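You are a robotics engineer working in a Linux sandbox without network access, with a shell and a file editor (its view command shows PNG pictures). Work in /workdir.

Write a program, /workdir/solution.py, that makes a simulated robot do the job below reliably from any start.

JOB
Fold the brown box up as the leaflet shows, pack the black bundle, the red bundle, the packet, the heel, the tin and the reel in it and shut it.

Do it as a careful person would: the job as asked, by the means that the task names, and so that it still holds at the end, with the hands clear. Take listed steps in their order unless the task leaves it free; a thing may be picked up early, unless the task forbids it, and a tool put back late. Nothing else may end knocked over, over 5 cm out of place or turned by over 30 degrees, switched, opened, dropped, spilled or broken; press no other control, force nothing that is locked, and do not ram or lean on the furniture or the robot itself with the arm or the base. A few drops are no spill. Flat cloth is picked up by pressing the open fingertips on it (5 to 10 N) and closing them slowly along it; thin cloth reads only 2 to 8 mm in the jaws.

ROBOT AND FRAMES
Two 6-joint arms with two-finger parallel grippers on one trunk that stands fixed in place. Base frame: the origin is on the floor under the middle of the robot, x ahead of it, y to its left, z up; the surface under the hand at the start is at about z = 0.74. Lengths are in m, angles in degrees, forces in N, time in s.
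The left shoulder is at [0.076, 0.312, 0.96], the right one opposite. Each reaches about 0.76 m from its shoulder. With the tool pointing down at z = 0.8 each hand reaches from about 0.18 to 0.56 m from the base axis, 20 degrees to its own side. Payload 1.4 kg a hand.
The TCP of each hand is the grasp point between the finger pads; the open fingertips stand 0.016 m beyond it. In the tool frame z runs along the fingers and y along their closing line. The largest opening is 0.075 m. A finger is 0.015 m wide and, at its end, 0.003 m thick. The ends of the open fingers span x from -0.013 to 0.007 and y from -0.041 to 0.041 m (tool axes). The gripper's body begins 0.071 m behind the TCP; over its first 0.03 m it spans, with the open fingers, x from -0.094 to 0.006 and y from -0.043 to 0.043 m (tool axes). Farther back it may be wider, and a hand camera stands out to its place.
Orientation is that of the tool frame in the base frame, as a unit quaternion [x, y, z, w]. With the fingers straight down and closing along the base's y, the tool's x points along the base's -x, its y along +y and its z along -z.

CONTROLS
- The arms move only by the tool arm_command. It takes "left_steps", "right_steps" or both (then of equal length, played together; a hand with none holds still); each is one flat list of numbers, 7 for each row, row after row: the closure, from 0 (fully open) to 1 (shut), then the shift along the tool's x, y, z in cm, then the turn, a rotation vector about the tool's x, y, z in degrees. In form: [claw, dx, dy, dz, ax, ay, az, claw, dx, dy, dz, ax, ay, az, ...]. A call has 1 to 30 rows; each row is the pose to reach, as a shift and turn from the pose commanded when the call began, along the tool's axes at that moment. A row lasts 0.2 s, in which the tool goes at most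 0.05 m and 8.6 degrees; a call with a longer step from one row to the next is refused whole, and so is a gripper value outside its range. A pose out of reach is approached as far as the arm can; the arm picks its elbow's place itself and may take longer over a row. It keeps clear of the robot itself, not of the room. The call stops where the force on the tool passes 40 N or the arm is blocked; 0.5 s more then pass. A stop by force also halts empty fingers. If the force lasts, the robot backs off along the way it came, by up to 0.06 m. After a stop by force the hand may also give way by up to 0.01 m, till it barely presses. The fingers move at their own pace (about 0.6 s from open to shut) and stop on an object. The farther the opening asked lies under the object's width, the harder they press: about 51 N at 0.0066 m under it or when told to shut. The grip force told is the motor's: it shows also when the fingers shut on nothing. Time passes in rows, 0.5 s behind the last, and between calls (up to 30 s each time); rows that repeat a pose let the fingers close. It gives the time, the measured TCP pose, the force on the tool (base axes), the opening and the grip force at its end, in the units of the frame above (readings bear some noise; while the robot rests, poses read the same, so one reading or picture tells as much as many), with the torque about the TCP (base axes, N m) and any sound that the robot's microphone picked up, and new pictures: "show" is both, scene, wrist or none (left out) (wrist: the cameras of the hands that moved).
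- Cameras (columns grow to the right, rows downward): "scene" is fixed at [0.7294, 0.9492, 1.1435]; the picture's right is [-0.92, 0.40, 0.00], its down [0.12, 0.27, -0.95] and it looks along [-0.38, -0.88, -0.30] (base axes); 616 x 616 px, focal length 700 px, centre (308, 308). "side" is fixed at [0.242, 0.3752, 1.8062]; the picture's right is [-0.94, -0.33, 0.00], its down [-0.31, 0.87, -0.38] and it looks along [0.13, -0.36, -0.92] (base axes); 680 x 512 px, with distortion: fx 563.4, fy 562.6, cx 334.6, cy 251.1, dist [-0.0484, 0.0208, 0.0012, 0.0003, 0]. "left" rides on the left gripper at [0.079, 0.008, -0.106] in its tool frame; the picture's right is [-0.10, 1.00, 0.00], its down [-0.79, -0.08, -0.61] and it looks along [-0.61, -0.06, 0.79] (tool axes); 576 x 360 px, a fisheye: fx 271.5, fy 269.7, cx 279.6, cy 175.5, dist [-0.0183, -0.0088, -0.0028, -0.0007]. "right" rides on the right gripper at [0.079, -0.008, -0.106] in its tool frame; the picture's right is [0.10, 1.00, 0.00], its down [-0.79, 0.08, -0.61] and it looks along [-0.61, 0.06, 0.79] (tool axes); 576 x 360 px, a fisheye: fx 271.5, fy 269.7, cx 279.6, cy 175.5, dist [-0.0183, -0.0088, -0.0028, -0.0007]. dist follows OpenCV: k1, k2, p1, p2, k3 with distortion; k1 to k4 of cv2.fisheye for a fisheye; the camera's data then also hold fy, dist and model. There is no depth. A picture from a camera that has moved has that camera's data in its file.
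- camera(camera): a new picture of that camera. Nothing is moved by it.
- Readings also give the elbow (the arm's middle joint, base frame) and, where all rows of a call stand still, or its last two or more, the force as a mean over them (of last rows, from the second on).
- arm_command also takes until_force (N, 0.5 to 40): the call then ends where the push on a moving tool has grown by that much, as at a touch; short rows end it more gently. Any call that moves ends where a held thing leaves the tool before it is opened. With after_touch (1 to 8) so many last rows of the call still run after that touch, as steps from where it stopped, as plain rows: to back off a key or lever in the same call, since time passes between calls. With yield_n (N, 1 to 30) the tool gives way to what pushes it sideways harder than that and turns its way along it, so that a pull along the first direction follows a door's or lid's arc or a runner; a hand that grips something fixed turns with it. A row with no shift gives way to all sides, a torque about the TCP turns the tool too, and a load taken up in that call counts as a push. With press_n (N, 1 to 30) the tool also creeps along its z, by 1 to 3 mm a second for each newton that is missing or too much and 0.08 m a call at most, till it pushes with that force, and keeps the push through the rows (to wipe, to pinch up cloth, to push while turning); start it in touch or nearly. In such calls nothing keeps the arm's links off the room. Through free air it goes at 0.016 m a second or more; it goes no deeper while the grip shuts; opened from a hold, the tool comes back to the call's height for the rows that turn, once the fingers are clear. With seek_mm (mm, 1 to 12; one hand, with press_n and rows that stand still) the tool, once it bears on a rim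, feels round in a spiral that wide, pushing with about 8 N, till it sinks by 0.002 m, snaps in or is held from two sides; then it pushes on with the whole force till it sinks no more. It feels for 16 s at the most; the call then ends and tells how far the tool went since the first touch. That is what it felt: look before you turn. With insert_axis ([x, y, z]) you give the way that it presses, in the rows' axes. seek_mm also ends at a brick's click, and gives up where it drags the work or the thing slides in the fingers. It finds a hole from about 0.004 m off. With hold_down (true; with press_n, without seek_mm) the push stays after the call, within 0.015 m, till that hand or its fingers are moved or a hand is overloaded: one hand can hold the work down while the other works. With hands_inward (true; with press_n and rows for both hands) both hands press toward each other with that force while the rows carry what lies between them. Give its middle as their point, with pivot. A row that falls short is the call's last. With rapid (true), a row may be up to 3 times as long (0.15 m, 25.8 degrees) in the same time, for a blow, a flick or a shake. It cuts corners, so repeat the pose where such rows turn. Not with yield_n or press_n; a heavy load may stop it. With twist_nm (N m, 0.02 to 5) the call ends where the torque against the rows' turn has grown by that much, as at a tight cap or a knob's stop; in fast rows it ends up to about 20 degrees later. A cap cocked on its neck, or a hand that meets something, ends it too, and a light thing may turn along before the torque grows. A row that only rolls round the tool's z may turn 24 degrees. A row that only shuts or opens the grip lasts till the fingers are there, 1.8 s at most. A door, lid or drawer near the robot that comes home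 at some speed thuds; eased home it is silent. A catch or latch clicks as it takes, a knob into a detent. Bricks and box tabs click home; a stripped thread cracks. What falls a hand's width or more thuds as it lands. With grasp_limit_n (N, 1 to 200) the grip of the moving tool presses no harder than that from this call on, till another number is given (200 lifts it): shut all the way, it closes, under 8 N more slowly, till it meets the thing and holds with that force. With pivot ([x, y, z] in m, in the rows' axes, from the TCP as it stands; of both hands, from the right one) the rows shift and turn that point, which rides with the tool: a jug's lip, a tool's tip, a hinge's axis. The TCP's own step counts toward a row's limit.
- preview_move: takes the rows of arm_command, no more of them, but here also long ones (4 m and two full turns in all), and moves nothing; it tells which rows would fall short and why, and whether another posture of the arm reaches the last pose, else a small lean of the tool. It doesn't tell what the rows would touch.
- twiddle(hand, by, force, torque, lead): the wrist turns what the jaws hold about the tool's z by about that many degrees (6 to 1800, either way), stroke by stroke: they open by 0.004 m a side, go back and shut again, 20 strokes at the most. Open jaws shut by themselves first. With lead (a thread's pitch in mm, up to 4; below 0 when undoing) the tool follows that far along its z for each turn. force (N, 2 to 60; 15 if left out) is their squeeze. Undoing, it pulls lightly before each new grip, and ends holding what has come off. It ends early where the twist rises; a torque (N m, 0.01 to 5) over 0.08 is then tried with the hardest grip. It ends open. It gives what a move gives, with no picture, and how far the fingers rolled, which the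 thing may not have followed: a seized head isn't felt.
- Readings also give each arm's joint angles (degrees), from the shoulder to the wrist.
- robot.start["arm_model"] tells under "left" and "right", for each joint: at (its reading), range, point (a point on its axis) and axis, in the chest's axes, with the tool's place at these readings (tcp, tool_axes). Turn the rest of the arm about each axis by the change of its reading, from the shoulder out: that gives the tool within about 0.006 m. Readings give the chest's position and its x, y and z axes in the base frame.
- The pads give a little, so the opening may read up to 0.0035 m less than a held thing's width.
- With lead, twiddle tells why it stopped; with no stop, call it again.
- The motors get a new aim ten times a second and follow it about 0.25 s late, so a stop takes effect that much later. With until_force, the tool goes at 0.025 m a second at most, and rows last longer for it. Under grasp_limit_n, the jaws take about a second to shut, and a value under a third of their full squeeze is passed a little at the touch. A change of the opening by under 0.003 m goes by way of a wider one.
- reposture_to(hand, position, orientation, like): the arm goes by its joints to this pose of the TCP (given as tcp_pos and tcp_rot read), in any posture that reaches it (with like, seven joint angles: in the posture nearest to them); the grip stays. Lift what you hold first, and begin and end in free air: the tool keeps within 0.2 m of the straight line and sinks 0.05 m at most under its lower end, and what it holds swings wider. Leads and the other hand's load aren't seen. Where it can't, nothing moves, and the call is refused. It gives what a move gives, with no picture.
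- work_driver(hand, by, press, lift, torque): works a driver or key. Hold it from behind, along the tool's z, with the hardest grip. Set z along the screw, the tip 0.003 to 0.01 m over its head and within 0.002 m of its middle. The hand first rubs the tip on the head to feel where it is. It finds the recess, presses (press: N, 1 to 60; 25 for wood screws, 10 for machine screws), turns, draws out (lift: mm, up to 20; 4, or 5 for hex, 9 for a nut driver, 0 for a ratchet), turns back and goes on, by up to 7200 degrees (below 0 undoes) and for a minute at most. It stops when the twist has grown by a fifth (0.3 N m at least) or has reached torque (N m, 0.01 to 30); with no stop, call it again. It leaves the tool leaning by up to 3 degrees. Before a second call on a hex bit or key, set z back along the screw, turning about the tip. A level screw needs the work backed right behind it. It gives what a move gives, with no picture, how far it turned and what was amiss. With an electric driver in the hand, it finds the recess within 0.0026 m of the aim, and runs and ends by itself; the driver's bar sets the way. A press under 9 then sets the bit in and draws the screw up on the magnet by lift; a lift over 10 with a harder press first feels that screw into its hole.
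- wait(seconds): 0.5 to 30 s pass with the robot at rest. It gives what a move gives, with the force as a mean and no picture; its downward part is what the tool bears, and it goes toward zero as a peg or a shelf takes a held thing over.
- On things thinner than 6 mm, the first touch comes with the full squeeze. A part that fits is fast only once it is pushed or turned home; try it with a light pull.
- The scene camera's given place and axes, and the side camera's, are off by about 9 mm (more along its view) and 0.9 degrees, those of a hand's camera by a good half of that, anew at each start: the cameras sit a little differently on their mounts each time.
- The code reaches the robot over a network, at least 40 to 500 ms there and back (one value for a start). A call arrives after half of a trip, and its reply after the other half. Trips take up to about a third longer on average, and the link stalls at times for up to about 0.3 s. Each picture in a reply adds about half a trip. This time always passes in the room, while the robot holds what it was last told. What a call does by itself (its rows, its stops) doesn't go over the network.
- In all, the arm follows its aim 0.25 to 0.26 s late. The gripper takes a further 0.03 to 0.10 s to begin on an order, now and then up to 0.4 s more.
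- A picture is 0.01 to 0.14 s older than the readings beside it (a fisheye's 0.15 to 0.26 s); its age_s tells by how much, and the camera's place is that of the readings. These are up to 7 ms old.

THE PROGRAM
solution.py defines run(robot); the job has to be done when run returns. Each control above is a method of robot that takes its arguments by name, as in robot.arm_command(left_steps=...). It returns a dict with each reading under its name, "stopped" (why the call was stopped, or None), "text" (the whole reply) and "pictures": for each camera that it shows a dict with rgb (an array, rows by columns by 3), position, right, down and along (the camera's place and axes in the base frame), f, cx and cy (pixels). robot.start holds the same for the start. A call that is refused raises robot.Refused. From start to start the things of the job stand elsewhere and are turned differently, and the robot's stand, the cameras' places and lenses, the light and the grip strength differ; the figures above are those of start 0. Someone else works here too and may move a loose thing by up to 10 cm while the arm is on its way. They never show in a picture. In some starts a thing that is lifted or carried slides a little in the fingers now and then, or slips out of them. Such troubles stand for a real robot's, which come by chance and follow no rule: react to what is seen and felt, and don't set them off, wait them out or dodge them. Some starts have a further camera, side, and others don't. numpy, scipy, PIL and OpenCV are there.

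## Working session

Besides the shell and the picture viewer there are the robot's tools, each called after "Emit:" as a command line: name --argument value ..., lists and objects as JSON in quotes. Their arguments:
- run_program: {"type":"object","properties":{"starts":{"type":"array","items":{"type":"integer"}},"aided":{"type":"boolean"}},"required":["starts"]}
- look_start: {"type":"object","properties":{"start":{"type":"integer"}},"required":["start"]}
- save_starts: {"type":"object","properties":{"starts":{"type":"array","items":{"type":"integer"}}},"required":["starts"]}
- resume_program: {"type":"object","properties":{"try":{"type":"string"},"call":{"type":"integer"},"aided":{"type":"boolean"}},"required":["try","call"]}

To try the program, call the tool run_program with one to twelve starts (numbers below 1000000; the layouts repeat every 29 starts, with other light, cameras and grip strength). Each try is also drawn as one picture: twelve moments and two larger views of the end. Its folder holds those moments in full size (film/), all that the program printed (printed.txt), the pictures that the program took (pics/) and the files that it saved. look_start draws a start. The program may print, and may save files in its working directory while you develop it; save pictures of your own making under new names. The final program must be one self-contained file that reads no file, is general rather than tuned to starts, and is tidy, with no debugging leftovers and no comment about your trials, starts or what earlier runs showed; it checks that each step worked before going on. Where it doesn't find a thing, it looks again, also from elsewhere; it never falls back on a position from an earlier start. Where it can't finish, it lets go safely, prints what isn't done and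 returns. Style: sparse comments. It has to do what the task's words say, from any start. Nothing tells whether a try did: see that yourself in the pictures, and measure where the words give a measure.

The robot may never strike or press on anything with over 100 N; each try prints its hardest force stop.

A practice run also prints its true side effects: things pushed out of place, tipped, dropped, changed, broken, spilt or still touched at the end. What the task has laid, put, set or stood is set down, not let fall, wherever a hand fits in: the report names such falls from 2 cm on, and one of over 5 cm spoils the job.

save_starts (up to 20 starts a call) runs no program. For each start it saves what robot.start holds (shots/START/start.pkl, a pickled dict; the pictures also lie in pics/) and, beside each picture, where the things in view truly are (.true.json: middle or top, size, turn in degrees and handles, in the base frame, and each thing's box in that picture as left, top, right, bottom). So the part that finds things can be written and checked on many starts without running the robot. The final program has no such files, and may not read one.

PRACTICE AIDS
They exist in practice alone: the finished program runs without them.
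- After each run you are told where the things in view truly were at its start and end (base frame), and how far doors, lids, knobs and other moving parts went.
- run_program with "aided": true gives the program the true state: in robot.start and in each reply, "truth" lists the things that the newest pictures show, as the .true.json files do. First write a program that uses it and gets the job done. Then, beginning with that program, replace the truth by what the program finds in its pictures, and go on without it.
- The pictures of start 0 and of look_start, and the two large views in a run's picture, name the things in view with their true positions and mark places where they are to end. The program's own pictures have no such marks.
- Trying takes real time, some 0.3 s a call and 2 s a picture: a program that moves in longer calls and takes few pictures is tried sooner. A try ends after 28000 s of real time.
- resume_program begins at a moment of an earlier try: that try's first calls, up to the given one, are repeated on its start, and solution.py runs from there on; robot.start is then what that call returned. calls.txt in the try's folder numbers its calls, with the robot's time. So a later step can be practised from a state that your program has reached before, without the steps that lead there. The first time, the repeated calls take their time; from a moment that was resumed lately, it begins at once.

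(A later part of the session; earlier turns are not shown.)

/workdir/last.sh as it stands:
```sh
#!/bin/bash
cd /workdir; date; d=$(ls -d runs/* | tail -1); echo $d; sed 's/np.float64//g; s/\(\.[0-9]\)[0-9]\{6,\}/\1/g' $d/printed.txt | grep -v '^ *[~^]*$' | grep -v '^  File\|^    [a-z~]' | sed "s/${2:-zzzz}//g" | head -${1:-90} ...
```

```bash
cd /workdir && cat dev/flat.py dev/box.py dev/calib.py dev/dbg.py dev/e2.py dev/e3.py
```

```text
# ---- the flat blank (box frame: x toward the lid, y to the left, origin under the middle of the bottom)

HALF = [(-181.4, 0), (-181.4, 43), (-184.3, 45), (-184.3, 75), (-181.4, 77), (-181.4, 100.4), (-134.8, 103),
        (-128.2, 103), (-128.2, 106), (-134.7, 109), (-134.7, 144), (-114, 153.7), (-76, 153.7), (-76, 155.7),
        (76, 155.7), (76, 153.8), (112, 153.8), (131.9, 144), (131.9, 109), (133.5, 102), (142, 117), (158, 131.4),
        (181, 143.5), (255.5, 143.5), (270, 102), (277, 102), (277, 97.8), (318.7, 85.3), (318.7, 0)]
BLANK = np.array(HALF + [(x, -y) for x, y in HALF[-2:0:-1]], float)


def rim_points(outline, gap=5):
    points, normals = [], []
    for a, b in zip(outline, np.roll(outline, -1, 0)):
        length = np.linalg.norm(b - a)
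        if length > 11:
            t = (b - a) / length
            for s in np.linspace(3, length - 3, max(2, int(length / gap))):
                points.append([*(a + t * s), 0]), normals.append([-t[1], t[0], 0])
    return np.array(points), np.array(normals)


RIM, RIM_OUT = rim_points(BLANK)


def fit_flat(pic, camera, reaches=(30, 22, 14, 8, 5, 4, 4)):
    """The camera's pose in the box frame from the outline of the flat blank; also the matches and their miss."""
    image = pic.rgb.astype(np.float32)
    brown, light = cv2.GaussianBlur(image[..., 0] - image[..., 2], (0, 0), 0.7), image.mean(-1)
    x, sigma = np.zeros(6), np.array([30, 30, 30, 6, 6, 6.0])
    for reach in reaches:
        T = camera @ nudge(x)
        P = RIM + np.outer(np.where(((T[:3, 3] - RIM) * RIM_OUT).sum(1) > 0, 0.3, 3.0), Z)
        px = pic.project(P, T)
        along = unit(pic.project(P + np.cross(Z, RIM_OUT), T) - px + 1e-9)
        out = np.c_[-along[:, 1], along[:, 0]]
        out *= np.sign(((pic.project(P + RIM_OUT, T) - px) * out).sum(1))[:, None]
        steps = np.arange(-reach - 4, reach + 4.1, 0.5)
        line = px[:, None] + out[:, None] * steps[:, None]
        b, l = sample(brown, line), sample(light, line)
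        k, drop = peak((b[:, :-4] - b[:, 4:])[:, 6:-6])
        i, j = np.arange(len(k)), np.rint(k).astype(int) + 8
        ok = (drop > 12) & (l[i, j + 7] > 0.9 * l[i, j - 7]) & (b[i, j - 7] > 0.2 * l[i, j - 7]) & pic.inside(px)
        ok &= np.abs(k / 2 - reach) < reach - 0.3
        if ok.sum() < 20:
            return camera, 0, 9.0
        found, normal, P = (px + out * (k / 2 - reach)[:, None])[ok], out[ok], P[ok]
        for _ in range(3):
            x, _ = robust_step(lambda v: ((pic.project(P, camera @ nudge(v)) - found) * normal).sum(1), x, sigma,
                               max(0.6, reach / 4))
    miss = np.abs(((pic.project(P, camera @ nudge(x)) - found) * normal).sum(1))
    return camera @ nudge(x), int((miss < 1).sum()), np.median(miss)


# ---- the box as hinged panels: parent, a point of the crease, its axis, outline on the blank

def mirrored(half):
    return half + [(x, -y) for x, y in half[::-1]]


PANELS = {
    "bottom": (None, None, None, mirrored([(-79, 106.5), (79, 106.5)])),
    "front": ("bottom", (-79, 0), Y, mirrored([(-128.2, 107), (-79, 107)])),
    "top": ("front", (-128.2, 0), Y, mirrored([(-134.8, 103), (-128.2, 103)])),
    "inner": ("top", (-134.8, 0), Y, mirrored([(-181.4, 100.4), (-134.8, 103)])),
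    "back": ("bottom", (79, 0), -Y, mirrored([(79, 106.5), (128.3, 106.5)])),
    "lid": ("back", (128.3, 0), -Y, mirrored([(128.3, 102.1), (277, 102.1)])),
    "flap": ("lid", (277, 0), -Y, mirrored([(277, 97.8), (318.7, 85.3)])),
}
for _name, _s in (("left", 1), ("right", -1)):
    for _part, _parent, _at, _axis, _outline in (
            ("side", "bottom", (0, 106.5), _s * X, [(-76, 106.5), (-76, 155.7), (76, 155.7), (76, 106.5)]),
            ("front ear", _name + " side", (-75.7, 0), Y,
             [(-134.7, 109.3), (-134.7, 144), (-114, 153.7), (-76, 153.7), (-76, 109.3)]),
            ("back ear", _name + " side", (75.7, 0), -Y,
             [(76, 109.7), (76, 153.8), (112, 153.8), (131.9, 144), (131.9, 109.7)]),
            ("wing", "lid", (0, 102.1), _s * X,
             [(134, 102.1), (142, 117), (158, 131.4), (181, 143.5), (255.5, 143.5), (270, 102.1)])):
        PANELS[f"{_name} {_part}"] = (_parent, (_at[0], _s * _at[1]), _axis, [(x, _s * y) for x, y in _outline][::_s])
MID = 1.5                                               # half the card's thickness


def about(point, axis, deg):
    R = rot(axis, deg)
    return pose(point - R @ point, R)


def frames(angles):
    """For each panel, the motion from its place on the flat blank to its place at these fold angles."""
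    out = {"bottom": np.eye(4)}
    for name, (parent, at, axis, _) in PANELS.items():
        if parent:
            out[name] = out[parent] @ about(np.array([*at, MID]), axis, angles.get(name, 0.0))
    return out


def within(outline, P):
    """Which points lie over a convex outline."""
    O = np.array(outline, float)
    E = np.roll(O, -1, 0) - O
    turn = E[:, 0] * (P[:, None, 1] - O[:, 1]) - E[:, 1] * (P[:, None, 0] - O[:, 0])
    return (turn >= 0).all(1) | (turn <= 0).all(1)


def finger_points():
    """The skin of the shut fingers in the tool frame."""
    out = []
    for z in np.arange(15.0, -60, -1.5):
        flare = np.interp(-z, [-15, -9.5, 2, 22, 43, 55, 60], [-3, -8, -17, -30, -50, -75, -94])
        half = np.interp(-z, [-15, -12, 0, 12, 20, 50, 70], [2.7, 3.1, 5.3, 7.4, 10.5, 23, 25])
        out += [(x, s * half * np.interp(x, [-94, 7], [0.5, 1]), z) for x in np.linspace(7, flare, 8) for s in (1, -1)]
    return np.array(out)


FINGERS = finger_points()


def calibrate(hands, seen, box):
    """Fits the arms' errors and the blank's place to camera poses measured against the blank."""
    n = len(Arm.SIGMA)
    names = list(hands)

    def place(x):
        return box @ pose([x[-3], x[-2], 0], rot(Z, x[-1]))

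    def residual(x):
        for i, name in enumerate(names):
            hands[name].arm.set_error(x[i * n:(i + 1) * n])
        B, out = place(x), []
        for name, q, way, camera in seen:
            hand = hands[name]
            D = inv(B @ camera @ inv(hand.mount)) @ hand.arm.real(q, way)
            out.append(np.r_[apply(D, TIP) - TIP, np.degrees(cv2.Rodrigues(D[:3, :3])[0].ravel()) * 3] / 1.3)
        return np.concatenate(out)

    x = np.zeros(n * len(names) + 3)
    sigma = np.r_[np.tile(Arm.SIGMA, len(names)), 30, 30, 5]
    for scale in (10, 3, 1.5, 1.5):
        x, _ = robust_step(residual, x, sigma, scale)
    miss = residual(x).reshape(-1, 6) * 1.3
    return place(x), miss

import pickle
np.set_printoptions(precision=1,suppress=True,linewidth=170)
SHORT=lambda n:n.replace('brown box ','').replace('right ','R').replace('left ','L').replace('front ','f').replace('back ','b').replace('lid ','l').replace(' ','')
def truth(rig,tag='',cams=('side',),only=None):
    d={}
    for c in cams:
        r=rig.call('camera',camera=c)
        for t in r.get('truth',[]): d[t['name']]=t
    b=d.get('brown box',{})
    print(f'#{rig.calls}',tag,b.get('centre'),b.get('yaw'),b.get('tilt'),' '.join(f"{SHORT(n)}={t['now']:.0f}" for n,t in d.items() if 'now' in t and abs(t['now'])>0.4))
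    return d
def say(rig,h,B,tag=''):
    H=rig.hands[h];print('  ',tag,h,'tip',apply(inv(B),H.tip),'goal',apply(inv(B)@H.goal,TIP),'F',H.force,'dq',H.q-H.aim,'gap %.1f'%H.gap)
def load_cal(rig,s):
    B,c=pickle.load(open(f'/workdir/dev/cal_{s}.pkl','rb'))
    for h in HANDS: rig.hands[h].mount=c[h][0];rig.hands[h].arm.set_error(c[h][1])
    return B
def angles(r):
    d={t['name']:t for t in r.get('truth',[])};b=d.get('brown box',{})
    return f"{b.get('centre')} {b.get('yaw')} {b.get('tilt')} "+' '.join(f"{SHORT(n)}={t['now']:.1f}" for n,t in d.items() if 'now' in t and abs(t['now'])>0.25)
def crop(pic,H,at,w=30,h=30,k=4):
    u=pic.project(np.asarray(at,float),H.mount).astype(int)
    return cv2.resize(pic.rgb[u[1]-h:u[1]+h,u[0]-w:u[0]+w],None,fx=k,fy=k,interpolation=cv2.INTER_CUBIC)
def sheet(T,cols,name='m.png'):
    T=T+[T[0]*0]*(-len(T)%cols)
    cv2.imwrite(name,np.vstack([np.hstack(T[i:i+cols]) for i in range(0,len(T),cols)])[...,::-1])
def look(rig,h,B):
    H=rig.hands[h];p=rig.picture(h);C,n,m=fit_flat(p,inv(B)@H.T@H.mount,(14,8,5,4,4))
    M=C@inv(H.mount)
    return H.T@inv(M),M,p
def _note(self,tag=''):
    print(f'#{self.rig.calls}',tag,angles(self.rig.reply))
_call=Rig.call
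def _heard(self,control,**a):
    r=_call(self,control,**a)
    for l in r['text'].split('\n'):
        if any(w in l for w in ('click','sound','thud','heard','crack','micro')): print('   SOUND',self.calls,l[:150])
    return r
Rig.call=_heard
def _sense(self,tag='',cams=()):
    d={t['name']:t for t in self.rig.reply.get('truth',[])}
    for c in cams:
        snap(self,c);d.update({t['name']:t for t in self.rig.reply.get('truth',[])})
    self.rig.reply=dict(self.rig.reply,truth=list(d.values()))
    for n,t in d.items():
        if 'now' in t:
            k=n.replace('brown box ','').replace('lid wing','wing');k={'front wall':'front','wall top':'top','inner wall':'inner','back wall':'back','lid flap':'flap'}.get(k,k)
            if k in self.angles: self.angles[k]=t['now']
    b=d.get('brown box')
    if b:
        yaw=b['yaw']+90
        self.box=pose([b['centre'][0]*1000,b['centre'][1]*1000,740],rot(Z,yaw));self.seen={}
        if b['tilt']>3:
            a=[np.array(d[n]['axis'])*s for n,s in (('brown box back wall',-1),('brown box front wall',1)) if n in d]
            R=rot(Z,yaw)@rot(Y,-b['tilt'])
            if a: R=Rot.align_vectors([unit(np.mean(a,0)),R@X],[Y,X])[0].as_matrix()
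            self.box=pose(np.array(b['centre'])*1000,R)@pose(-1.5*Z)
    for w in ('left','right'):
        t=d.get(f'brown box {w} lid wing')
        if t and 'brown box lid' not in d and 'brown box back wall' not in d:
            u=inv(self.box)[:3,:3]@np.array(t['axis'])*SIDE[w];tot=np.degrees(np.arctan2(u[2],u[0]));v=apply(inv(self.box),np.array(t['pivot'])*1000)-[79,0,1.5]-73.7*unit(u)
            self.angles['back']=np.degrees(np.arctan2(v[2],v[0]));self.angles['lid']=tot-self.angles['back'];tag+=' back~%.0f lid~%.0f'%(self.angles['back'],self.angles['lid'])
    if 'brown box lid' in d and 'brown box back wall' not in d:
        v=apply(inv(self.box),np.array(d['brown box lid']['pivot'])*1000)-[79,0,1.5];self.angles['back']=np.degrees(np.arctan2(v[2],v[0]));tag+=' back~%.0f'%self.angles['back']
    self.note(tag)
def _save(self,name):
    r=self.rig.robot;self.rig.robot=None;rep=self.rig.reply;self.rig.reply={k:v for k,v in rep.items() if k!='pictures'}
    pickle.dump((dict(self.__dict__,rig=None,hands=None),dict(self.rig.__dict__,hands=None),{h:(dict(H.__dict__,arm=None),H.arm.__dict__) for h,H in self.hands.items()}),open(name+'.pkl','wb'));self.rig.robot=r
    print('== saved',name,'at call',self.rig.calls)
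def restore(robot,path):
    import glob
    a,b,c=pickle.load(open(glob.glob(f'/workdir/runs/{path}.pkl')[0],'rb'))
    j=Job.__new__(Job);j.__dict__=a;j.rig=Rig.__new__(Rig);j.rig.__dict__={'clicks':0,**b};j.rig.robot=robot;j.hands=j.rig.hands={}
    for h,(u,v) in c.items():
        H=Hand.__new__(Hand);H.__dict__=u;H.arm=Arm.__new__(Arm);H.arm.__dict__=v;j.hands[h]=H
        dq=np.array(robot.start[h+'_joint angles'])[JOINTS]-H.q;told=H.told;H.read(robot.start)
        if np.abs(dq).max()>1.2:
            print('restore mismatch',h,dq,apart(told,H.told));assert np.abs(dq).max()<12
            if np.linalg.norm(H.push)<1: H.sent=H.told@inv(told)@H.sent;H.aim=H.aim+dq
    j.rig.reply=robot.start
    return j
Job.note,Job.sense,Job.save=_note,_sense,_save
_send0=Rig.send
def _send1(self,rows,*a):
    try: _send0(self,rows,*a)
    except Stopped as e:
        print('   STOP',self.calls,list(rows[0]),str(e)[:170],'|',[l[:120] for l in self.reply['text'].split('\n') if 'commanded' in l]);raise
    for n in rows[0]:
        H=self.hands[n];d=apart(H.sent,H.told)
        if np.linalg.norm(H.push)<0.5 and (d[0]>22 or d[1]>6): print('   OFF',self.calls,n,'%.0f mm %.1f deg'%d,H.q,H.force)
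Rig.send=_send1

SHOTS=[]
_picture=Rig.picture
def snap(j,*cams):
    for c in cams:
        r=j.rig.call('camera',camera=c)
        H=j.hands.get(c)
        SHOTS.append(dict(cam=c,pic=r['pictures'][c],truth=r.get('truth'),C=None if H is None else H.T@H.mount,hands={h:(H.T,H.gap) for h,H in j.hands.items()},call=j.rig.calls))
    pickle.dump(SHOTS,open('shots.pkl','wb'))
def peek(j,cams=('scene',)):
    B=j.box;j.sense('',cams);j.box=B
    for h,H in j.hands.items():
        J=H.arm.jacobian(H.q)[1].copy();J[:3]/=1000
        tau=(H.arm.ik(H.sent,H.q)[0]-H.q+SAG)*GAIN
        print('     ',h,'off',H.tip-apply(H.goal,TIP),rotvec(H.T[:3,:3]@H.goal[:3,:3].T),'F',H.force,'tau',tau.round(2))
def first_wing(j):
    W=j.wing_pose
    j.take_front('left');j.let_go('right');j.sense('',('side',))
    j.start_back('right')
    j.box=pose([355,0,740]);peek(j);j.shape('right',W,(70,-10,28),(110,-22,28),push=3.5);peek(j)
    j.shape('right',W,(110,-22,28),(42,70,28));peek(j)
    j.shape('right',W,(42,70,28),(48,38,60),(48,38,138));peek(j)
    j.shape('right',W,(48,38,138),(48,36,78))
    j.let_go('right',40);j.angles.update({'back':48,'lid':36,'right wing':78});j.sense('',('scene','side','right'))
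def second_wing(j):
    W=j.wing_pose
    j.park('right');j.let_go('left',40);j.park('left');j.sense('',('side','scene'));j.take_front('right');j.go('right',Step(None, push=-12 * Z, rows=2))
    j.take_wing('left');b,l=j.angles['back'],j.angles['lid'];j.box=pose([355,0,740])
    j.shape('left',W,(b,l,28),(48,38,60),(48,38,138));peek(j)
    j.shape('left',W,(48,38,138),(48,36,78))
    j.let_go('left',40);j.angles.update({'left wing':76});j.sense('',('scene','side','left'))
def flap(j):
    j.shift_box('right',345,10);j.sense('',('side','scene'));j.fold_flap('left')
def ears(j):
    j.hold('left',112,30,15,lean(15,22))
    for w in ('front','back'): j.ear_in('right',w)
    j.let_up('left',60);j.park('left');j.hold('right',112,30,15,lean(15,22));j.sense('',('side','left'))
    for w in ('front','back'): j.ear_in('left',w)
    j.let_up('right',60);j.park('left');j.sense('',('side','scene','left','right'));j.save('c')
def front(j):
    g=j.grip=j.take_wall('right',26,8)
    j.raise_front('left',g);j.pin_wall('right');j.sense('pinned',('side',))
    j.roll_front('left');j.sense('',('side','scene','left'));j.save('e')

SLOT={'packet':('left',-25,77,90,0),'reel':('left',40,77,90,None),'black bundle':('left',0,28,180,0),'heel':('right',-28,72,90,0),'tin':('right',34,72,90,None),'red bundle':('right',0,18,180,0)}
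def items(j,cams=('side','scene')):
    d={}
    for c in cams: snap(j,c);d.update({t['name']:t for t in j.rig.reply['truth']})
    return d
def pack(j):
    done=[]
    d=items(j);R=lambda n:np.hypot(d[n]['centre'][0]*1000-60,abs(d[n]['centre'][1]*1000)-300)
    for n in sorted(SLOT,key=lambda n:(SLOT[n][0],R(n))):
        h,x,y,head,turn=SLOT[n];H=j.hands[h];t=d[n];c=np.array(t['centre'])*1000;w,_,hh=np.array(t['size'])*1000;foot=H.arm.points[0]
        if R(n)>475:
            u=unit((c-foot)*[1,1,0]);tilt=np.interp(R(n),[470,550,610,670,700],[5,22,36,50,56]);z=rot(np.cross(u,Z),tilt)@-Z
            def P(p,z=z): return tool(p,z,np.cross(Z,u)*SIDE[h]*-1)
            top=c*[1,1,0]+Z*(740+hh)+u*5;end=np.array([420,SIDE[h]*260,740+hh])
            j.travel(h,P(top+Z*20),0,height=130);j.go(h,Step(P(top),pace=5),Step(P(top-Z),push=-4*Z,rows=2));j.go(h,Step(P(end-Z),push=-4*Z,pace=12));j.let_up(h,40)
            d=items(j,(h,'side'))|{k:v for k,v in d.items() if k!=n};t=d[n];print(n,c,'->',t['centre'],t['yaw'],t['tilt']);c=np.array(t['centre'])*1000
        az=np.degrees(np.arctan2(*(c-foot)[1::-1]))+180
        a=az if turn is None else t['yaw']+90
        a=az+(a-az+90)%180-90
        zt=max(7,hh-13)
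        G=lambda z:tool([c[0],c[1],740+z],-Z,rot(Z,a)@X,[0,0,14.5])
        j.travel(h,G(45),min(75,w+18),height=130);j.go(h,Step(G(zt),pace=8),Step(G(zt),0,rows=6),squeeze=25)
        g=H.gap;S=lambda z:j.at(h,[x,y,z],-Z,rot(Z,head)@X,np.array([0,0,14.5]))
        j.travel(h,S(zt+20),height=115,pace=10);j.go(h,Step(S(zt+3),pace=4),Step(S(zt+2),push=-1.5*Z,rows=2))
        print(n,'gap',g,H.gap,j.where(h,np.array([0,0,14.5])),H.force)
        j.attempt(h,Step(H.T,rows=1),Step(None,g+9,rows=3),squeeze=200);j.let_up(h,75)
        t=items(j,(h,)).get(n);print('   ->',t and (apply(inv(j.box),np.array(t['centre'])*1000),t['yaw'],t['tilt']))
        done.append(n)
        if len(done)%3==0: j.park(h)
def shut(j):
    j.sense('',('side','scene'));j.take_front('right');j.shift_box('right',350,18);j.sense('',('side','scene'))
    b,l=j.angles['back'],j.angles['lid'];T=j.behind('left',b,l,0,12).T
    j.travel('left',T@pose(-60*Z),0,height=190);j.go('left',Step(T,pace=12));j.note('behind')
    j.push_lid('left',(b,l,1),(55,30,2.5),(80,35,3));peek(j)
    j.let_go('right',40,70);peek(j)
    j.go('right',Step(j.at('right',[-120,120,170],lean(15,25),Y),pace=25))
    j.push_lid('left',(80,35,3),(90,45,3),(90,62,4));j.sense('',('side','scene'));j.save('j')
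def tuck(j):
    l,f=j.angles['lid'],j.angles['flap'];A=lambda *a,**k:j.astride('right',*a,**k)
    j.go('right',Step(A(l,f,0,45).T,A(l,f).gap,pace=20),A(l,f,0,10),A(l+2,f));peek(j)
    j.let_up('left',30);peek(j)
    for k in ((l+3,90),(68,106),(73,106),(77,104),(81,100)):
        st=A(*k,push=2.5);st.rows=3
        if k[0]>70: st.gap=None
        j.attempt('right',st);print(k,j.hands['right'].gap,j.rig.reply['right_grasp_force']);peek(j)
    j.attempt('right',Step(None,60,rows=3));j.let_up('right',30);j.sense('released',('scene','side'))
    for f in (6,12,20):
        j.go('right',Step(j.at('right',[-55,20,53],lean(10,20),Y),0,push=-f*Z,pace=6,rows=3));j.sense(f'press {f}',('scene',))
    j.let_up('right',50);j.park('left');j.sense('end',('scene','side','right'));j.rig.call('wait',seconds=20);j.sense('end',('scene','side'))
def run(robot):
    j=restore(robot,'030*/b');j.rig.reply=robot.start;j.sense('',('side','scene','left','right'))
    ears(j);front(j)
    first_wing(j);j.save('f');second_wing(j);j.save('g');flap(j);j.park('left');j.shift_box('right',350,0);j.let_go('right',40);j.park('right');j.sense('',('scene','side','left','right'));j.save('h')
    pack(j);j.save('i');shut(j);tuck(j)
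def peek(j,cams=('scene',)):
    B=j.box;j.sense('',cams);j.box=B
    for h,H in j.hands.items():
        J=H.arm.jacobian(H.q)[1].copy();J[:3]/=1000
        tau=(H.arm.ik(H.sent,H.q)[0]-H.q+SAG)*GAIN
        print('     ',h,'off',H.tip-apply(H.goal,TIP),rotvec(H.T[:3,:3]@H.goal[:3,:3].T),'F',H.force,'tau',tau.round(2))
def first_wing(j):
    W=j.wing_pose
    j.take_front('left');j.let_go('right');j.sense('',('side',))
    j.start_back('right')
    j.box=pose([355,0,740]);peek(j);j.shape('right',W,(70,-10,28),(110,-22,28),push=3.5);peek(j)
    j.shape('right',W,(110,-22,28),(42,70,28));peek(j)
    j.shape('right',W,(42,70,28),(48,38,60),(48,38,138));peek(j)
    j.shape('right',W,(48,38,138),(48,36,78))
    j.let_go('right',40);j.angles.update({'back':48,'lid':36,'right wing':78});j.sense('',('scene','side','right'))
def second_wing(j):
    W=j.wing_pose
    j.park('right');j.let_go('left',40);j.park('left');j.sense('',('side','scene'));j.take_front('right');j.go('right',Step(None, push=-12 * Z, rows=2))
    j.take_wing('left');b,l=j.angles['back'],j.angles['lid'];j.box=pose([355,0,740])
    j.shape('left',W,(b,l,28),(48,38,60),(48,38,138));peek(j)
    j.shape('left',W,(48,38,138),(48,36,78))
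    j.let_go('left',40);j.angles.update({'left wing':76});j.sense('',('scene','side','left'))
def flap(j):
    j.shift_box('right',345,10);j.sense('',('side','scene'));j.fold_flap('left')
def ears(j):
    j.hold('left',112,30,15,lean(15,22))
    for w in ('front','back'): j.ear_in('right',w)
    j.let_up('left',60);j.park('left');j.hold('right',112,30,15,lean(15,22));j.sense('',('side','left'))
    for w in ('front','back'): j.ear_in('left',w)
    j.let_up('right',60);j.park('left');j.sense('',('side','scene','left','right'));j.save('c')
def front(j):
    g=j.grip=j.take_wall('right',26,8)
    j.raise_front('left',g);j.pin_wall('right');j.sense('pinned',('side',))
    j.roll_front('left');j.sense('',('side','scene','left'));j.save('e')

SLOT={'packet':('left',-25,76,180,90),'reel':('left',40,77,90,None),'black bundle':('left',0,34,180,0),'heel':('right',-28,78,90,0),'tin':('right',34,78,90,None),'red bundle':('right',0,22,180,0)}
def items(j,cams=('side','scene')):
    d={}
    for c in cams: snap(j,c);d.update({t['name']:t for t in j.rig.reply['truth']})
    return d
def pack_one(j,n):
    h,x,y,head,turn=SLOT[n];H=j.hands[h];foot=H.arm.points[0];P0=np.array([0,0,14.5])
    t=items(j,('side','scene',h))[n];c=np.array(t['centre'])*1000;w,_,hh=np.array(t['size'])*1000;R=np.hypot(*(c-foot)[:2])
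    if R>475:
        u=unit((c-foot)*[1,1,0]);tilt=np.interp(R,[470,550,610,670,700],[5,22,36,50,56]);z=rot(np.cross(u,Z),tilt)@-Z
        def P(p,z=z): return tool(p,z,np.cross(Z,u)*SIDE[h]*-1)
        top=c*[1,1,0]+Z*(740+hh)+u*5;end=top-u*(R-440)
        j.travel(h,P(top+Z*20),0,height=130);j.go(h,Step(P(top),pace=5),Step(P(top-Z),push=-4*Z,rows=2));print('  drag',H.tip-top,H.force);j.go(h,Step(P(end-Z),push=-4*Z,pace=12));j.let_up(h,40)
        t=items(j,(h,'side'))[n];print(n,c,'->',t['centre'],t['yaw'],t['tilt']);return False
    az=np.degrees(np.arctan2(*(c-foot)[1::-1]))+180
    def G(z):
        a=az if turn is None else t['yaw']+90+turn
        a=az+(a-az+90)%180-90
        return tool([t['centre'][0]*1000,t['centre'][1]*1000,740+z],-Z,rot(Z,a)@X,P0)
    j.travel(h,G(45),min(75,w+24),height=130);t=items(j,(h,))[n]
    j.go(h,Step(G(45),pace=15),Step(G(2),pace=8),Step(G(0),push=-2*Z,rows=2));z0=H.tip[2]-740
    j.go(h,Step(G(z0+4),rows=2),Step(None,0,rows=6),squeeze=35);zt=H.tip[2]-740-z0
    g=H.gap;S=lambda z:j.at(h,[x,y,z],-Z,rot(Z,head)@X,P0);print(n,'z0',z0,'zt',zt,'gap',g)
    if g<20 or not j.attempt(h,Step(G(60),pace=10)) or H.gap<20: j.go(h,Step(None,70,rows=3));j.let_up(h,60);return False
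    j.travel(h,S(zt+25),height=115,pace=10);snap(j,h);j.go(h,Step(S(zt+3),pace=4),Step(S(zt+2),push=-1.5*Z,rows=2))
    print(n,'gap',g,H.gap,j.where(h,P0),H.force)
    j.attempt(h,Step(H.T,rows=1),Step(None,g+10,rows=3),squeeze=200);j.let_up(h,75)
    t=items(j,(h,)).get(n);print('   ->',t and (apply(inv(j.box),np.array(t['centre'])*1000),t['yaw'],t['tilt']));return True
def pack(j):
    for names in (('packet','black bundle','reel'),('red bundle','tin','heel')):
        for n in names:
            for k in range(4):
                try:
                    if pack_one(j,n): break
                except Stopped: j.let_up(SLOT[n][0],40)
        j.park(SLOT[n][0])
def shut(j):
    j.sense('',('side','scene'));j.take_front('right');j.shift_box('right',350,18);j.sense('',('side','scene'))
    b,l=j.angles['back'],j.angles['lid'];T=j.behind('left',b,l,0,12).T
    j.travel('left',T@pose(-60*Z),0,height=190);j.go('left',Step(T,pace=12));j.note('behind')
    j.push_lid('left',(b,l,1),(55,30,2.5),(80,35,3));peek(j)
    j.let_go('right',40,70);peek(j)
    j.go('right',Step(j.at('right',[-120,120,170],lean(15,25),Y),pace=25))
    j.push_lid('left',(80,35,3),(90,45,3),(90,62,4));j.sense('',('side','scene'));j.save('j')
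def tuck(j):
    l,f=j.angles['lid'],j.angles['flap'];A=lambda *a,**k:j.astride('right',*a,**k)
    j.go('right',Step(A(l,f,0,45).T,A(l,f).gap,pace=20),A(l,f,0,10),A(l+2,f));peek(j)
    j.let_up('left',30);peek(j)
    for k in ((l+3,90),(68,106),(73,106),(77,104),(81,100)):
        st=A(*k,push=2.5);st.rows=3
        if k[0]>70: st.gap=None
        j.attempt('right',st);print(k,j.hands['right'].gap,j.rig.reply['right_grasp_force']);peek(j)
    j.attempt('right',Step(None,60,rows=3));j.let_up('right',30);j.sense('released',('scene','side'))
    for f in (6,12,20):
        j.go('right',Step(j.at('right',[-55,20,53],lean(10,20),Y),0,push=-f*Z,pace=6,rows=3));j.sense(f'press {f}',('scene',))
    j.let_up('right',50);j.park('left');j.sense('end',('scene','side','right'));j.rig.call('wait',seconds=20);j.sense('end',('scene','side'))
def run(robot):
    j=restore(robot,'030*/b');j.rig.reply=robot.start;j.sense('',('side','scene','left','right'))
    ears(j);front(j)
    first_wing(j);j.save('f');second_wing(j);j.save('g');flap(j);j.park('left');j.shift_box('right',350,0);j.let_go('right',40);j.park('right');j.sense('',('scene','side','left','right'));j.save('h')
    pack(j);j.save('i');shut(j);tuck(j)
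```

```bash
cd /workdir && cat dev/off.py dev/dry.py dev/mont.py && ls runs/063_start10 && ls runs/063_start10/pics | tail -20 && ./last.sh 400 ' \(Lfear\|Rfear\|Rbear\|Lbear\|Rside\|Lside\|innerwall\)=[0-9.]*' | sed -n '/saved i/,$p'
```

```text
import pickle
exec(''.join(open(f'/workdir/dev/{n}.py').read() for n in ('core','motion','flat','box','calib','job','dbg')))
def start(s): return pickle.load(open(f'/workdir/shots/{s}/start.pkl','rb'))
ST=start(10);HH={h:Hand(h,ST) for h in HANDS}
import json,glob
def things(s):
    d={}
    for f in glob.glob(f'/workdir/shots/{s}/pics/*.true.json'):
        for t in json.load(open(f))['things']: d[t['name']]=t
    return d
ITEMS=['black bundle','red bundle','packet','heel','tin','reel']
def box_of(d): b=d['brown box'];return pose([b['centre'][0]*1000,b['centre'][1]*1000,740],rot(Z,b['yaw']+90))
from scipy.spatial import cKDTree
def _grid(lo,hi,d=6):
    return np.stack(np.meshgrid(*[np.linspace(a,b,max(2,int((b-a)/d)+1)) for a,b in zip(lo,hi)]),-1).reshape(-1,3)
def _cyl(a,b,r,d=8):
    u=unit(b-a);v=unit(np.cross(u,[.3,.5,.8]));w=np.cross(u,v);t=np.linspace(0,1,int(np.linalg.norm(b-a)/d)+2);ph=np.linspace(0,2*np.pi,int(6.3*r/d)+4)
    return (a+t[:,None,None]*(b-a)+r*(np.cos(ph)[:,None]*v+np.sin(ph)[:,None]*w)).reshape(-1,3)
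_F=[]
for z in np.r_[15,12,np.arange(9,-70,-4)]:
    xl=np.interp(-z,[-15,-9.5,2,22,43,55,60,70],[-3,-8,-17,-30,-50,-75,-94,-94]);t=np.interp(-z,[-15,-12,0,12,20,50,70],[2,3.1,5.3,7.4,10.5,23,25])
    for x in np.linspace(7,xl,max(2,int((7-xl)/4))): _F+=[(x,0,z),(x,t*np.interp(x,[-94,7],[.5,1]),z)]
_F=np.array(_F)
def cloud(h,T,gap,q=None):
    arm=HH[h].arm;q,room=arm.ik(T,q);_,P,A=arm.chain(q)
    F=_F+[0,gap/2,0];F=np.r_[F,F*[1,-1,1]]
    C={'tip':F[F[:,2]>-10],'finger':F[F[:,2]<=-10],'body':np.r_[_grid([-94,-43,-95],[6,43,-71],8),_cyl(np.array([-44,0,-95.]),np.array([-44,0,-205.]),31)],
       'cam':np.r_[_grid([78,-20,-138],[108,20,-104]),_cyl(np.array([-14,0,-131.]),np.array([80,0,-127.]),5)]}
    C={k:apply(T,v) for k,v in C.items()}
    c=P[5]+unit(P[5]-apply(T,[-44,0,0]))*55;up=unit(P[3]-c);c=apply(T,[-44,0,-172.])
    out=A[4]*np.sign(A[4]@(P[4]-c)) 
    C['wrist']=np.r_[_cyl(c+out*35,c+out*100,36),_cyl(P[3]-A[3]*35,P[3]+A[3]*35,35),_cyl(P[3],P[2],30,14)]
    return C,q,room
def panel_dist(P,B,angles):
    out={}
    for n,F in frames(angles).items():
        v=apply(inv(B@F),P)-[0,0,MID];O=np.array(PANELS[n][3],float);E=np.roll(O,-1,0)-O
        t=np.clip(((v[:,None,:2]-O)*E).sum(-1)/(E*E).sum(-1),0,1);d=np.linalg.norm(v[:,None,:2]-O-t[...,None]*E,axis=-1).min(1)
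        cr=E[:,0]*(v[:,None,1]-O[:,1])-E[:,1]*(v[:,None,0]-O[:,0]);ins=(cr>=0).all(1)|(cr<=0).all(1)
        out[n]=np.hypot(np.where(ins,0,d),v[:,2]).min()-MID
    return out
def check(tag,B,angles,near=12,**hands):
    cl={};s=tag
    for h,(T,gap) in hands.items():
        C,q,room=cloud(h,T,gap);cl[h]=np.concatenate(list(C.values()));s+=f' | {h[0].upper()} room {room:.0f}'+(f' q{q.round()}' if room<8 else '')
        for k,P in C.items():
            d=np.linalg.norm(np.maximum(np.abs(P-[40,0,830])-[120,420,30],0),axis=1).min()
            if d<near+8: s+=f' {k}-PLATE {d:.0f}'
            if k!='tip' and P[:,2].min()-740<near: s+=f' {k}-table {P[:,2].min()-740:.0f}'
            for n,d in panel_dist(P,B,angles).items():
                if d<(near if k!='tip' else 3): s+=f' {k}-{SHORT(n)} {d:.0f}'
    if len(cl)==2:
        s+=f" | apart {cKDTree(cl['left']).query(cl['right'])[0].min():.0f}"
    print(s);return cl
def draw(B,angles,cl):
    out=[]
    for ax in ((1,0,2),(0,2,1),(1,2,0)):
        im=np.full((420,520,3),255,np.uint8);c=np.array([380,0,880.]);sg=[-1,-1] if ax[0]==1 else [1,-1]
        f=lambda P:np.int32((np.asarray(P)-c)[:,ax[:2]]*sg*0.8+[260,210])
        for u in f(_grid([-80,-420,800],[160,420,860],20)): cv2.circle(im,tuple(map(int,u)),1,(200,200,200))
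        for h,P in cl.items():
            for u in f(P): cv2.circle(im,tuple(map(int,u)),0,(0,0,255) if h=='left' else (0,150,0))
        for n,F in frames(angles).items():
            O=np.array(PANELS[n][3],float);cv2.polylines(im,[f(apply(B@F,np.c_[O,O[:,0]*0+MID]))],True,(200,100,0),2)
        out.append(im)
    return out
from PIL import Image
def load_pic(path):
    f=glob.glob(f'/workdir/runs/{path}.png')[0];d=json.load(open(f[:-4]+'.json'));d['rgb']=np.array(Image.open(f).convert('RGB'));return Picture(d)
def overlay(pic,C,angles,k=2,col=(255,0,0),im=None):
    im=cv2.resize(pic.rgb,None,fx=k,fy=k,interpolation=cv2.INTER_CUBIC) if im is None else im
    for n,F in frames(angles).items():
        O=np.array(PANELS[n][3],float);O=np.concatenate([np.linspace(a,b,12) for a,b in zip(O,np.roll(O,-1,0))])
        u=(pic.project(apply(F,np.c_[O,O[:,0]*0+MID]),C)+.5)*k-.5;cv2.polylines(im,[np.int32(u*16)],True,col,1,cv2.LINE_AA,4)
    return im
# exec after off.py: kinematic dry run of Job methods; prints clearances per move
import inspect,copy
class _R:
    class Refused(Exception): pass
    start=ST
def dry(box=None,**angles):
    j=Job(_R());j.box=pose([355,0,740]) if box is None else box
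    j.angles.update({k.replace('_',' '):v for k,v in angles.items()});return j
_rows=Hand.rows;LOG={}
def _rows2(self,step):
    A=self.goal;out=_rows(self,step);LOG.setdefault(self.name,[]).append((self.aim.copy(),75*(1-self.claw)));return out
Hand.rows=_rows2
VERB=[1]
def _send(self,rows,*a):
    s=''
    for n in rows[0]:
        H=self.hands[n];H.sent=rows[-1][n][0];H.q=H.aim;H.gap=max(2,75*(1-H.claw))
    if not LOG: return
    best={}
    def low(k,v): best[k]=min(best.get(k,1e9),v)
    for i in range(max(len(v) for v in LOG.values())):
        cl={}
        for n,H in self.hands.items():
            q,gap=LOG[n][min(i,len(LOG[n])-1)] if n in LOG else (H.q,H.gap)
            C,_,room=cloud(n,H.arm.fk(q),gap,q);cl[n]=np.concatenate(list(C.values()))
            if n in LOG:
                m=np.minimum(q-H.arm.low,H.arm.high-q);low(f'{n[0]}room',m.min()+15)
                for k,P in C.items():
                    low(f'{n[0]}{k}-PLATE',np.linalg.norm(np.maximum(np.abs(P-[40,0,830])-[120,420,30],0),axis=1).min()-15)
                    if k not in('tip','finger'): low(f'{n[0]}{k}-table',P[:,2].min()-740-15)
        low('apart',cKDTree(cl['left']).query(cl['right'])[0].min()-15)
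    f=[x.function for x in inspect.stack()[2:7] if x.function not in('go','move','attempt','<module>','<listcomp>')]
    bad=' '.join(f'{k}={v+15 if "room" not in k else v-15:.0f}' for k,v in best.items() if v<25)
    if bad or VERB[0]>1: print('  ','<'.join(f),list(LOG),bad,*([self.hands[n].q.round() for n in LOG] if VERB[0]>1 else []))
    LOG.clear()
Rig.send=_send
Job.sense=lambda s,*a,**k:None
Job.note=lambda s,*a,**k:None
Rig.call=lambda s,*a,**k:None
import sys,cv2,numpy as np,glob
# usage: mont.py run cols scale crop(x0,y0,x1,y1|-) names...
run=glob.glob(f'/workdir/runs/{sys.argv[1]}*')[0];cols=int(sys.argv[2]);sc=float(sys.argv[3]);crop=sys.argv[4];T=[]
for n in sys.argv[5:]:
    for f in sorted(glob.glob(f'{run}/pics/{n}.png') or glob.glob(f'{run}/{n}.png')):
        im=cv2.imread(f)
        if crop!='-': x0,y0,x1,y1=map(int,crop.split(','));im=im[y0:y1,x0:x1]
        im=cv2.resize(im,None,fx=sc,fy=sc,interpolation=cv2.INTER_CUBIC if sc>1 else cv2.INTER_AREA)
        cv2.putText(im,f.split('/')[-1][:-4],(3,14),0,0.5,(0,255,255));T.append(im)
h=max(t.shape[0] for t in T);w=max(t.shape[1] for t in T);M=np.zeros((h*((len(T)+cols-1)//cols),w*min(cols,len(T)),3),np.uint8)
for i,t in enumerate(T): M[i//cols*h:i//cols*h+t.shape[0],i%cols*w:i%cols*w+t.shape[1]]=t
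cv2.imwrite('/tmp/a.png',M)
c.pkl
calls.txt
e.pkl
f.pkl
film
film.png
g.pkl
h.pkl
i.pkl
j.pkl
pics
printed.txt
shots.pkl
solution.py
412_scene.json
412_scene.png
414_scene.json
414_scene.png
416_scene.json
416_scene.png
418_scene.json
418_scene.png
420_scene.json
420_scene.png
422_scene.json
422_scene.png
424_scene.json
424_scene.png
426_scene.json
426_scene.png
429_scene.json
429_scene.png
430_side.json
430_side.png
== saved i at call 358
#360  back~18 lid~24 back~17 lid~24 [0.349, 0.002, 0.741] -90.0 0 Llwing=72.2 Rlwing=68.3 walltop=86.4
#362 front grip 8.7 [0.348, 0.002, 0.741] -90.0 0 walltop=86.6 fwall=89.5 bwall=17.1
#365  [0.348, 0.001, 0.742] -73.0 0 walltop=86.6 fwall=89.5 bwall=17.2
#367 behind [0.348, 0.001, 0.742] -73.0 1 walltop=86.6 fwall=89.5 Llwing=72.2 lid=24.6 lflap=71.1
#369  back~68 [0.347, 0.001, 0.742] -72.0 1 Llwing=72.0 walltop=86.6 fwall=89.5 lflap=71.1 lid=55.4
      left off [-11.6   1.3  -1.9] [-0.5  2.2 -0.4] F [ 3.3 -0.8  0.6] tau [ 1.2 -0.3  0.8  0.4  0.1  0.1]
      right off [3.3 2.2 1.1] [ 0.4 -1.2  0.4] F [-0.6  1.1 15.4] tau [-0.5  5.3  2.9  0.4  1.1 -0.1]
#373  back~67 [0.346, 0.0, 0.741] -73.0 0 Llwing=70.6 lflap=71.1 lid=55.4 Rlwing=68.3 walltop=85.9
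      left off [-11.4   1.9  -2.7] [-0.1  2.3 -0.1] F [ 2.6 -1.1 -0.1] tau [ 1.1 -0.3  0.8  0.4  0.   0.1]
      right off [3.1 0.7 2.5] [ 0.3 -1.2  0.2] F [-0.2  0.5 -1.9] tau [-0.2 -0.8 -1.3  0.2 -0.1 -0.1]
#377  [0.275, -0.021, 0.741] -42.0 0 lid=49.9 Llwing=69.6 bwall=61.6 lflap=71.0 Rlwing=68.3
== saved j at call 377
#379  [0.27, -0.026, 0.741] -40.0 0 lid=47.5 Llwing=69.6 bwall=57.7 lflap=71.0 walltop=85.9 fwall=89.4
      left off [-17.8  13.9 -14.5] [3.  3.8 0.2] F [0.6 0.8 0.5] tau [ 1.   2.2  0.5 -0.1 -0.   0.1]
      right off [-5.5 -9.4 -2.5] [-2.1  1.5 -0.8] F [1.4 1.2 0.5] tau [ 0.6 -1.7  1.4 -0.2 -0.2  0.1]
#381  [0.27, -0.027, 0.741] -41.0 0 lid=44.1 lflap=71.0 Llwing=69.6 walltop=85.9 fwall=89.4 bwall=52.6
      left off [3.9 3.2 3.9] [ 0.1 -1.4  1.3] F [ 0.4  0.3 -1.3] tau [ 0.1  0.1 -1.9  0.2 -0.1  0.1]
      right off [-4.4 -7.3 -2.2] [-1.7  1.2 -0.9] F [2.7 0.6 1.1] tau [ 0.5 -1.5  1.4 -0.1 -0.1  0.1]
(52.9, 90) 35.5 0.0
#383  [0.27, -0.027, 0.741] -41.0 0 lid=44.1 lflap=71.0 Llwing=69.6 walltop=85.9 fwall=89.4 bwall=52.6
      left off [3.8 3.3 4.2] [ 0.1 -1.3  1.4] F [ 1.2 -0.8 -1.5] tau [ 0.1  0.1 -1.7  0.2 -0.1  0. ]
      right off [ 1.2 -1.6 -3.3] [-0.6 -0.2  0.4] F [1.4 1.7 1. ] tau [-0.2 -1.6  1.5 -0.3 -0.2 -0.1]
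(68, 106) 30.8 0.0
#385  [0.27, -0.027, 0.741] -41.0 0 lid=44.1 lflap=71.0 walltop=85.9 fwall=89.4 Llwing=69.6 bwall=52.6
      left off [3.4 3.5 4.1] [ 0.2 -1.2  1.4] F [ 0.4  1.3 -1.5] tau [ 0.1  0.1 -1.7  0.2 -0.1  0. ]
      right off [-2.  -2.4 -0.5] [-1.1  0.1  0.3] F [ 1.5  1.5 -0.4] tau [-0.6 -0.8  1.8 -0.4 -0.2 -0.1]
(73, 106) 30.8 0.0
#387  [0.27, -0.027, 0.741] -41.0 0 lid=44.1 lflap=71.0 walltop=85.9 fwall=89.4 Llwing=69.6 bwall=52.6
      left off [3.6 3.4 4.5] [ 0.2 -1.2  1.4] F [ 1.2  0.4 -1. ] tau [ 0.1  0.1 -1.6  0.2 -0.1  0. ]
      right off [ 0.2 -1.4  0.6] [-0.4  0.3 -0.6] F [ 1.1  0.8 -0.2] tau [-0.3 -0.7  1.7 -0.3 -0.1  0.1]
(77, 104) 30.8 0.1
#389  back~53 [0.27, -0.027, 0.741] -41.0 0 lid=44.1 walltop=85.9 lflap=71.0 fwall=89.4 Llwing=69.6
      left off [3.4 3.5 4.9] [ 0.2 -1.2  1.4] F [ 0.8  0.2 -0.7] tau [ 0.1  0.2 -1.6  0.1 -0.1  0. ]
      right off [-0.5 -1.4 -2.5] [-0.7  0.1  0.1] F [ 0.4 -0.6  1.2] tau [-0.3  1.5  1.2 -0.2 -0.1 -0.1]
   STOP 390 ['right'] ["right hand out of reach, approached as far as the arm can: row 2 (row 2: the arm would meet the robot's body; short by 0.005 m and 1.0 degrees)"] | []
(81, 100) 30.8 0.0
#391  back~53 [0.27, -0.027, 0.741] -41.0 0 lid=44.1 walltop=85.9 lflap=71.0 fwall=89.4 Llwing=69.6
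      left off [3.4 3.5 4.9] [ 0.2 -1.2  1.4] F [ 0.7  0.6 -0.5] tau [ 0.1  0.2 -1.6  0.1 -0.1  0. ]
      right off [0. 0. 0.] [0. 0. 0.] F [1.  0.  1.4] tau [0.1 0.3 0.3 0.  0.  0. ]
#395 released [0.27, -0.027, 0.741] -41.0 0 lid=44.1 lflap=71.0 walltop=85.9 Llwing=69.6 fwall=89.4 bwall=52.6
   STOP 396 ['right'] ["right hand out of reach, approached as far as the arm can: row 6 (row 6: the arm would meet the robot's body; short by 0.005 m and 3.0 degrees)"] | []
Traceback (most recent call last):
<run_path>.Stopped: ["right hand out of reach, approached as far as the arm can: row 6 (row 6: the arm would meet the robot's body; short by 0.005 m and 3.0 degrees)"]
```

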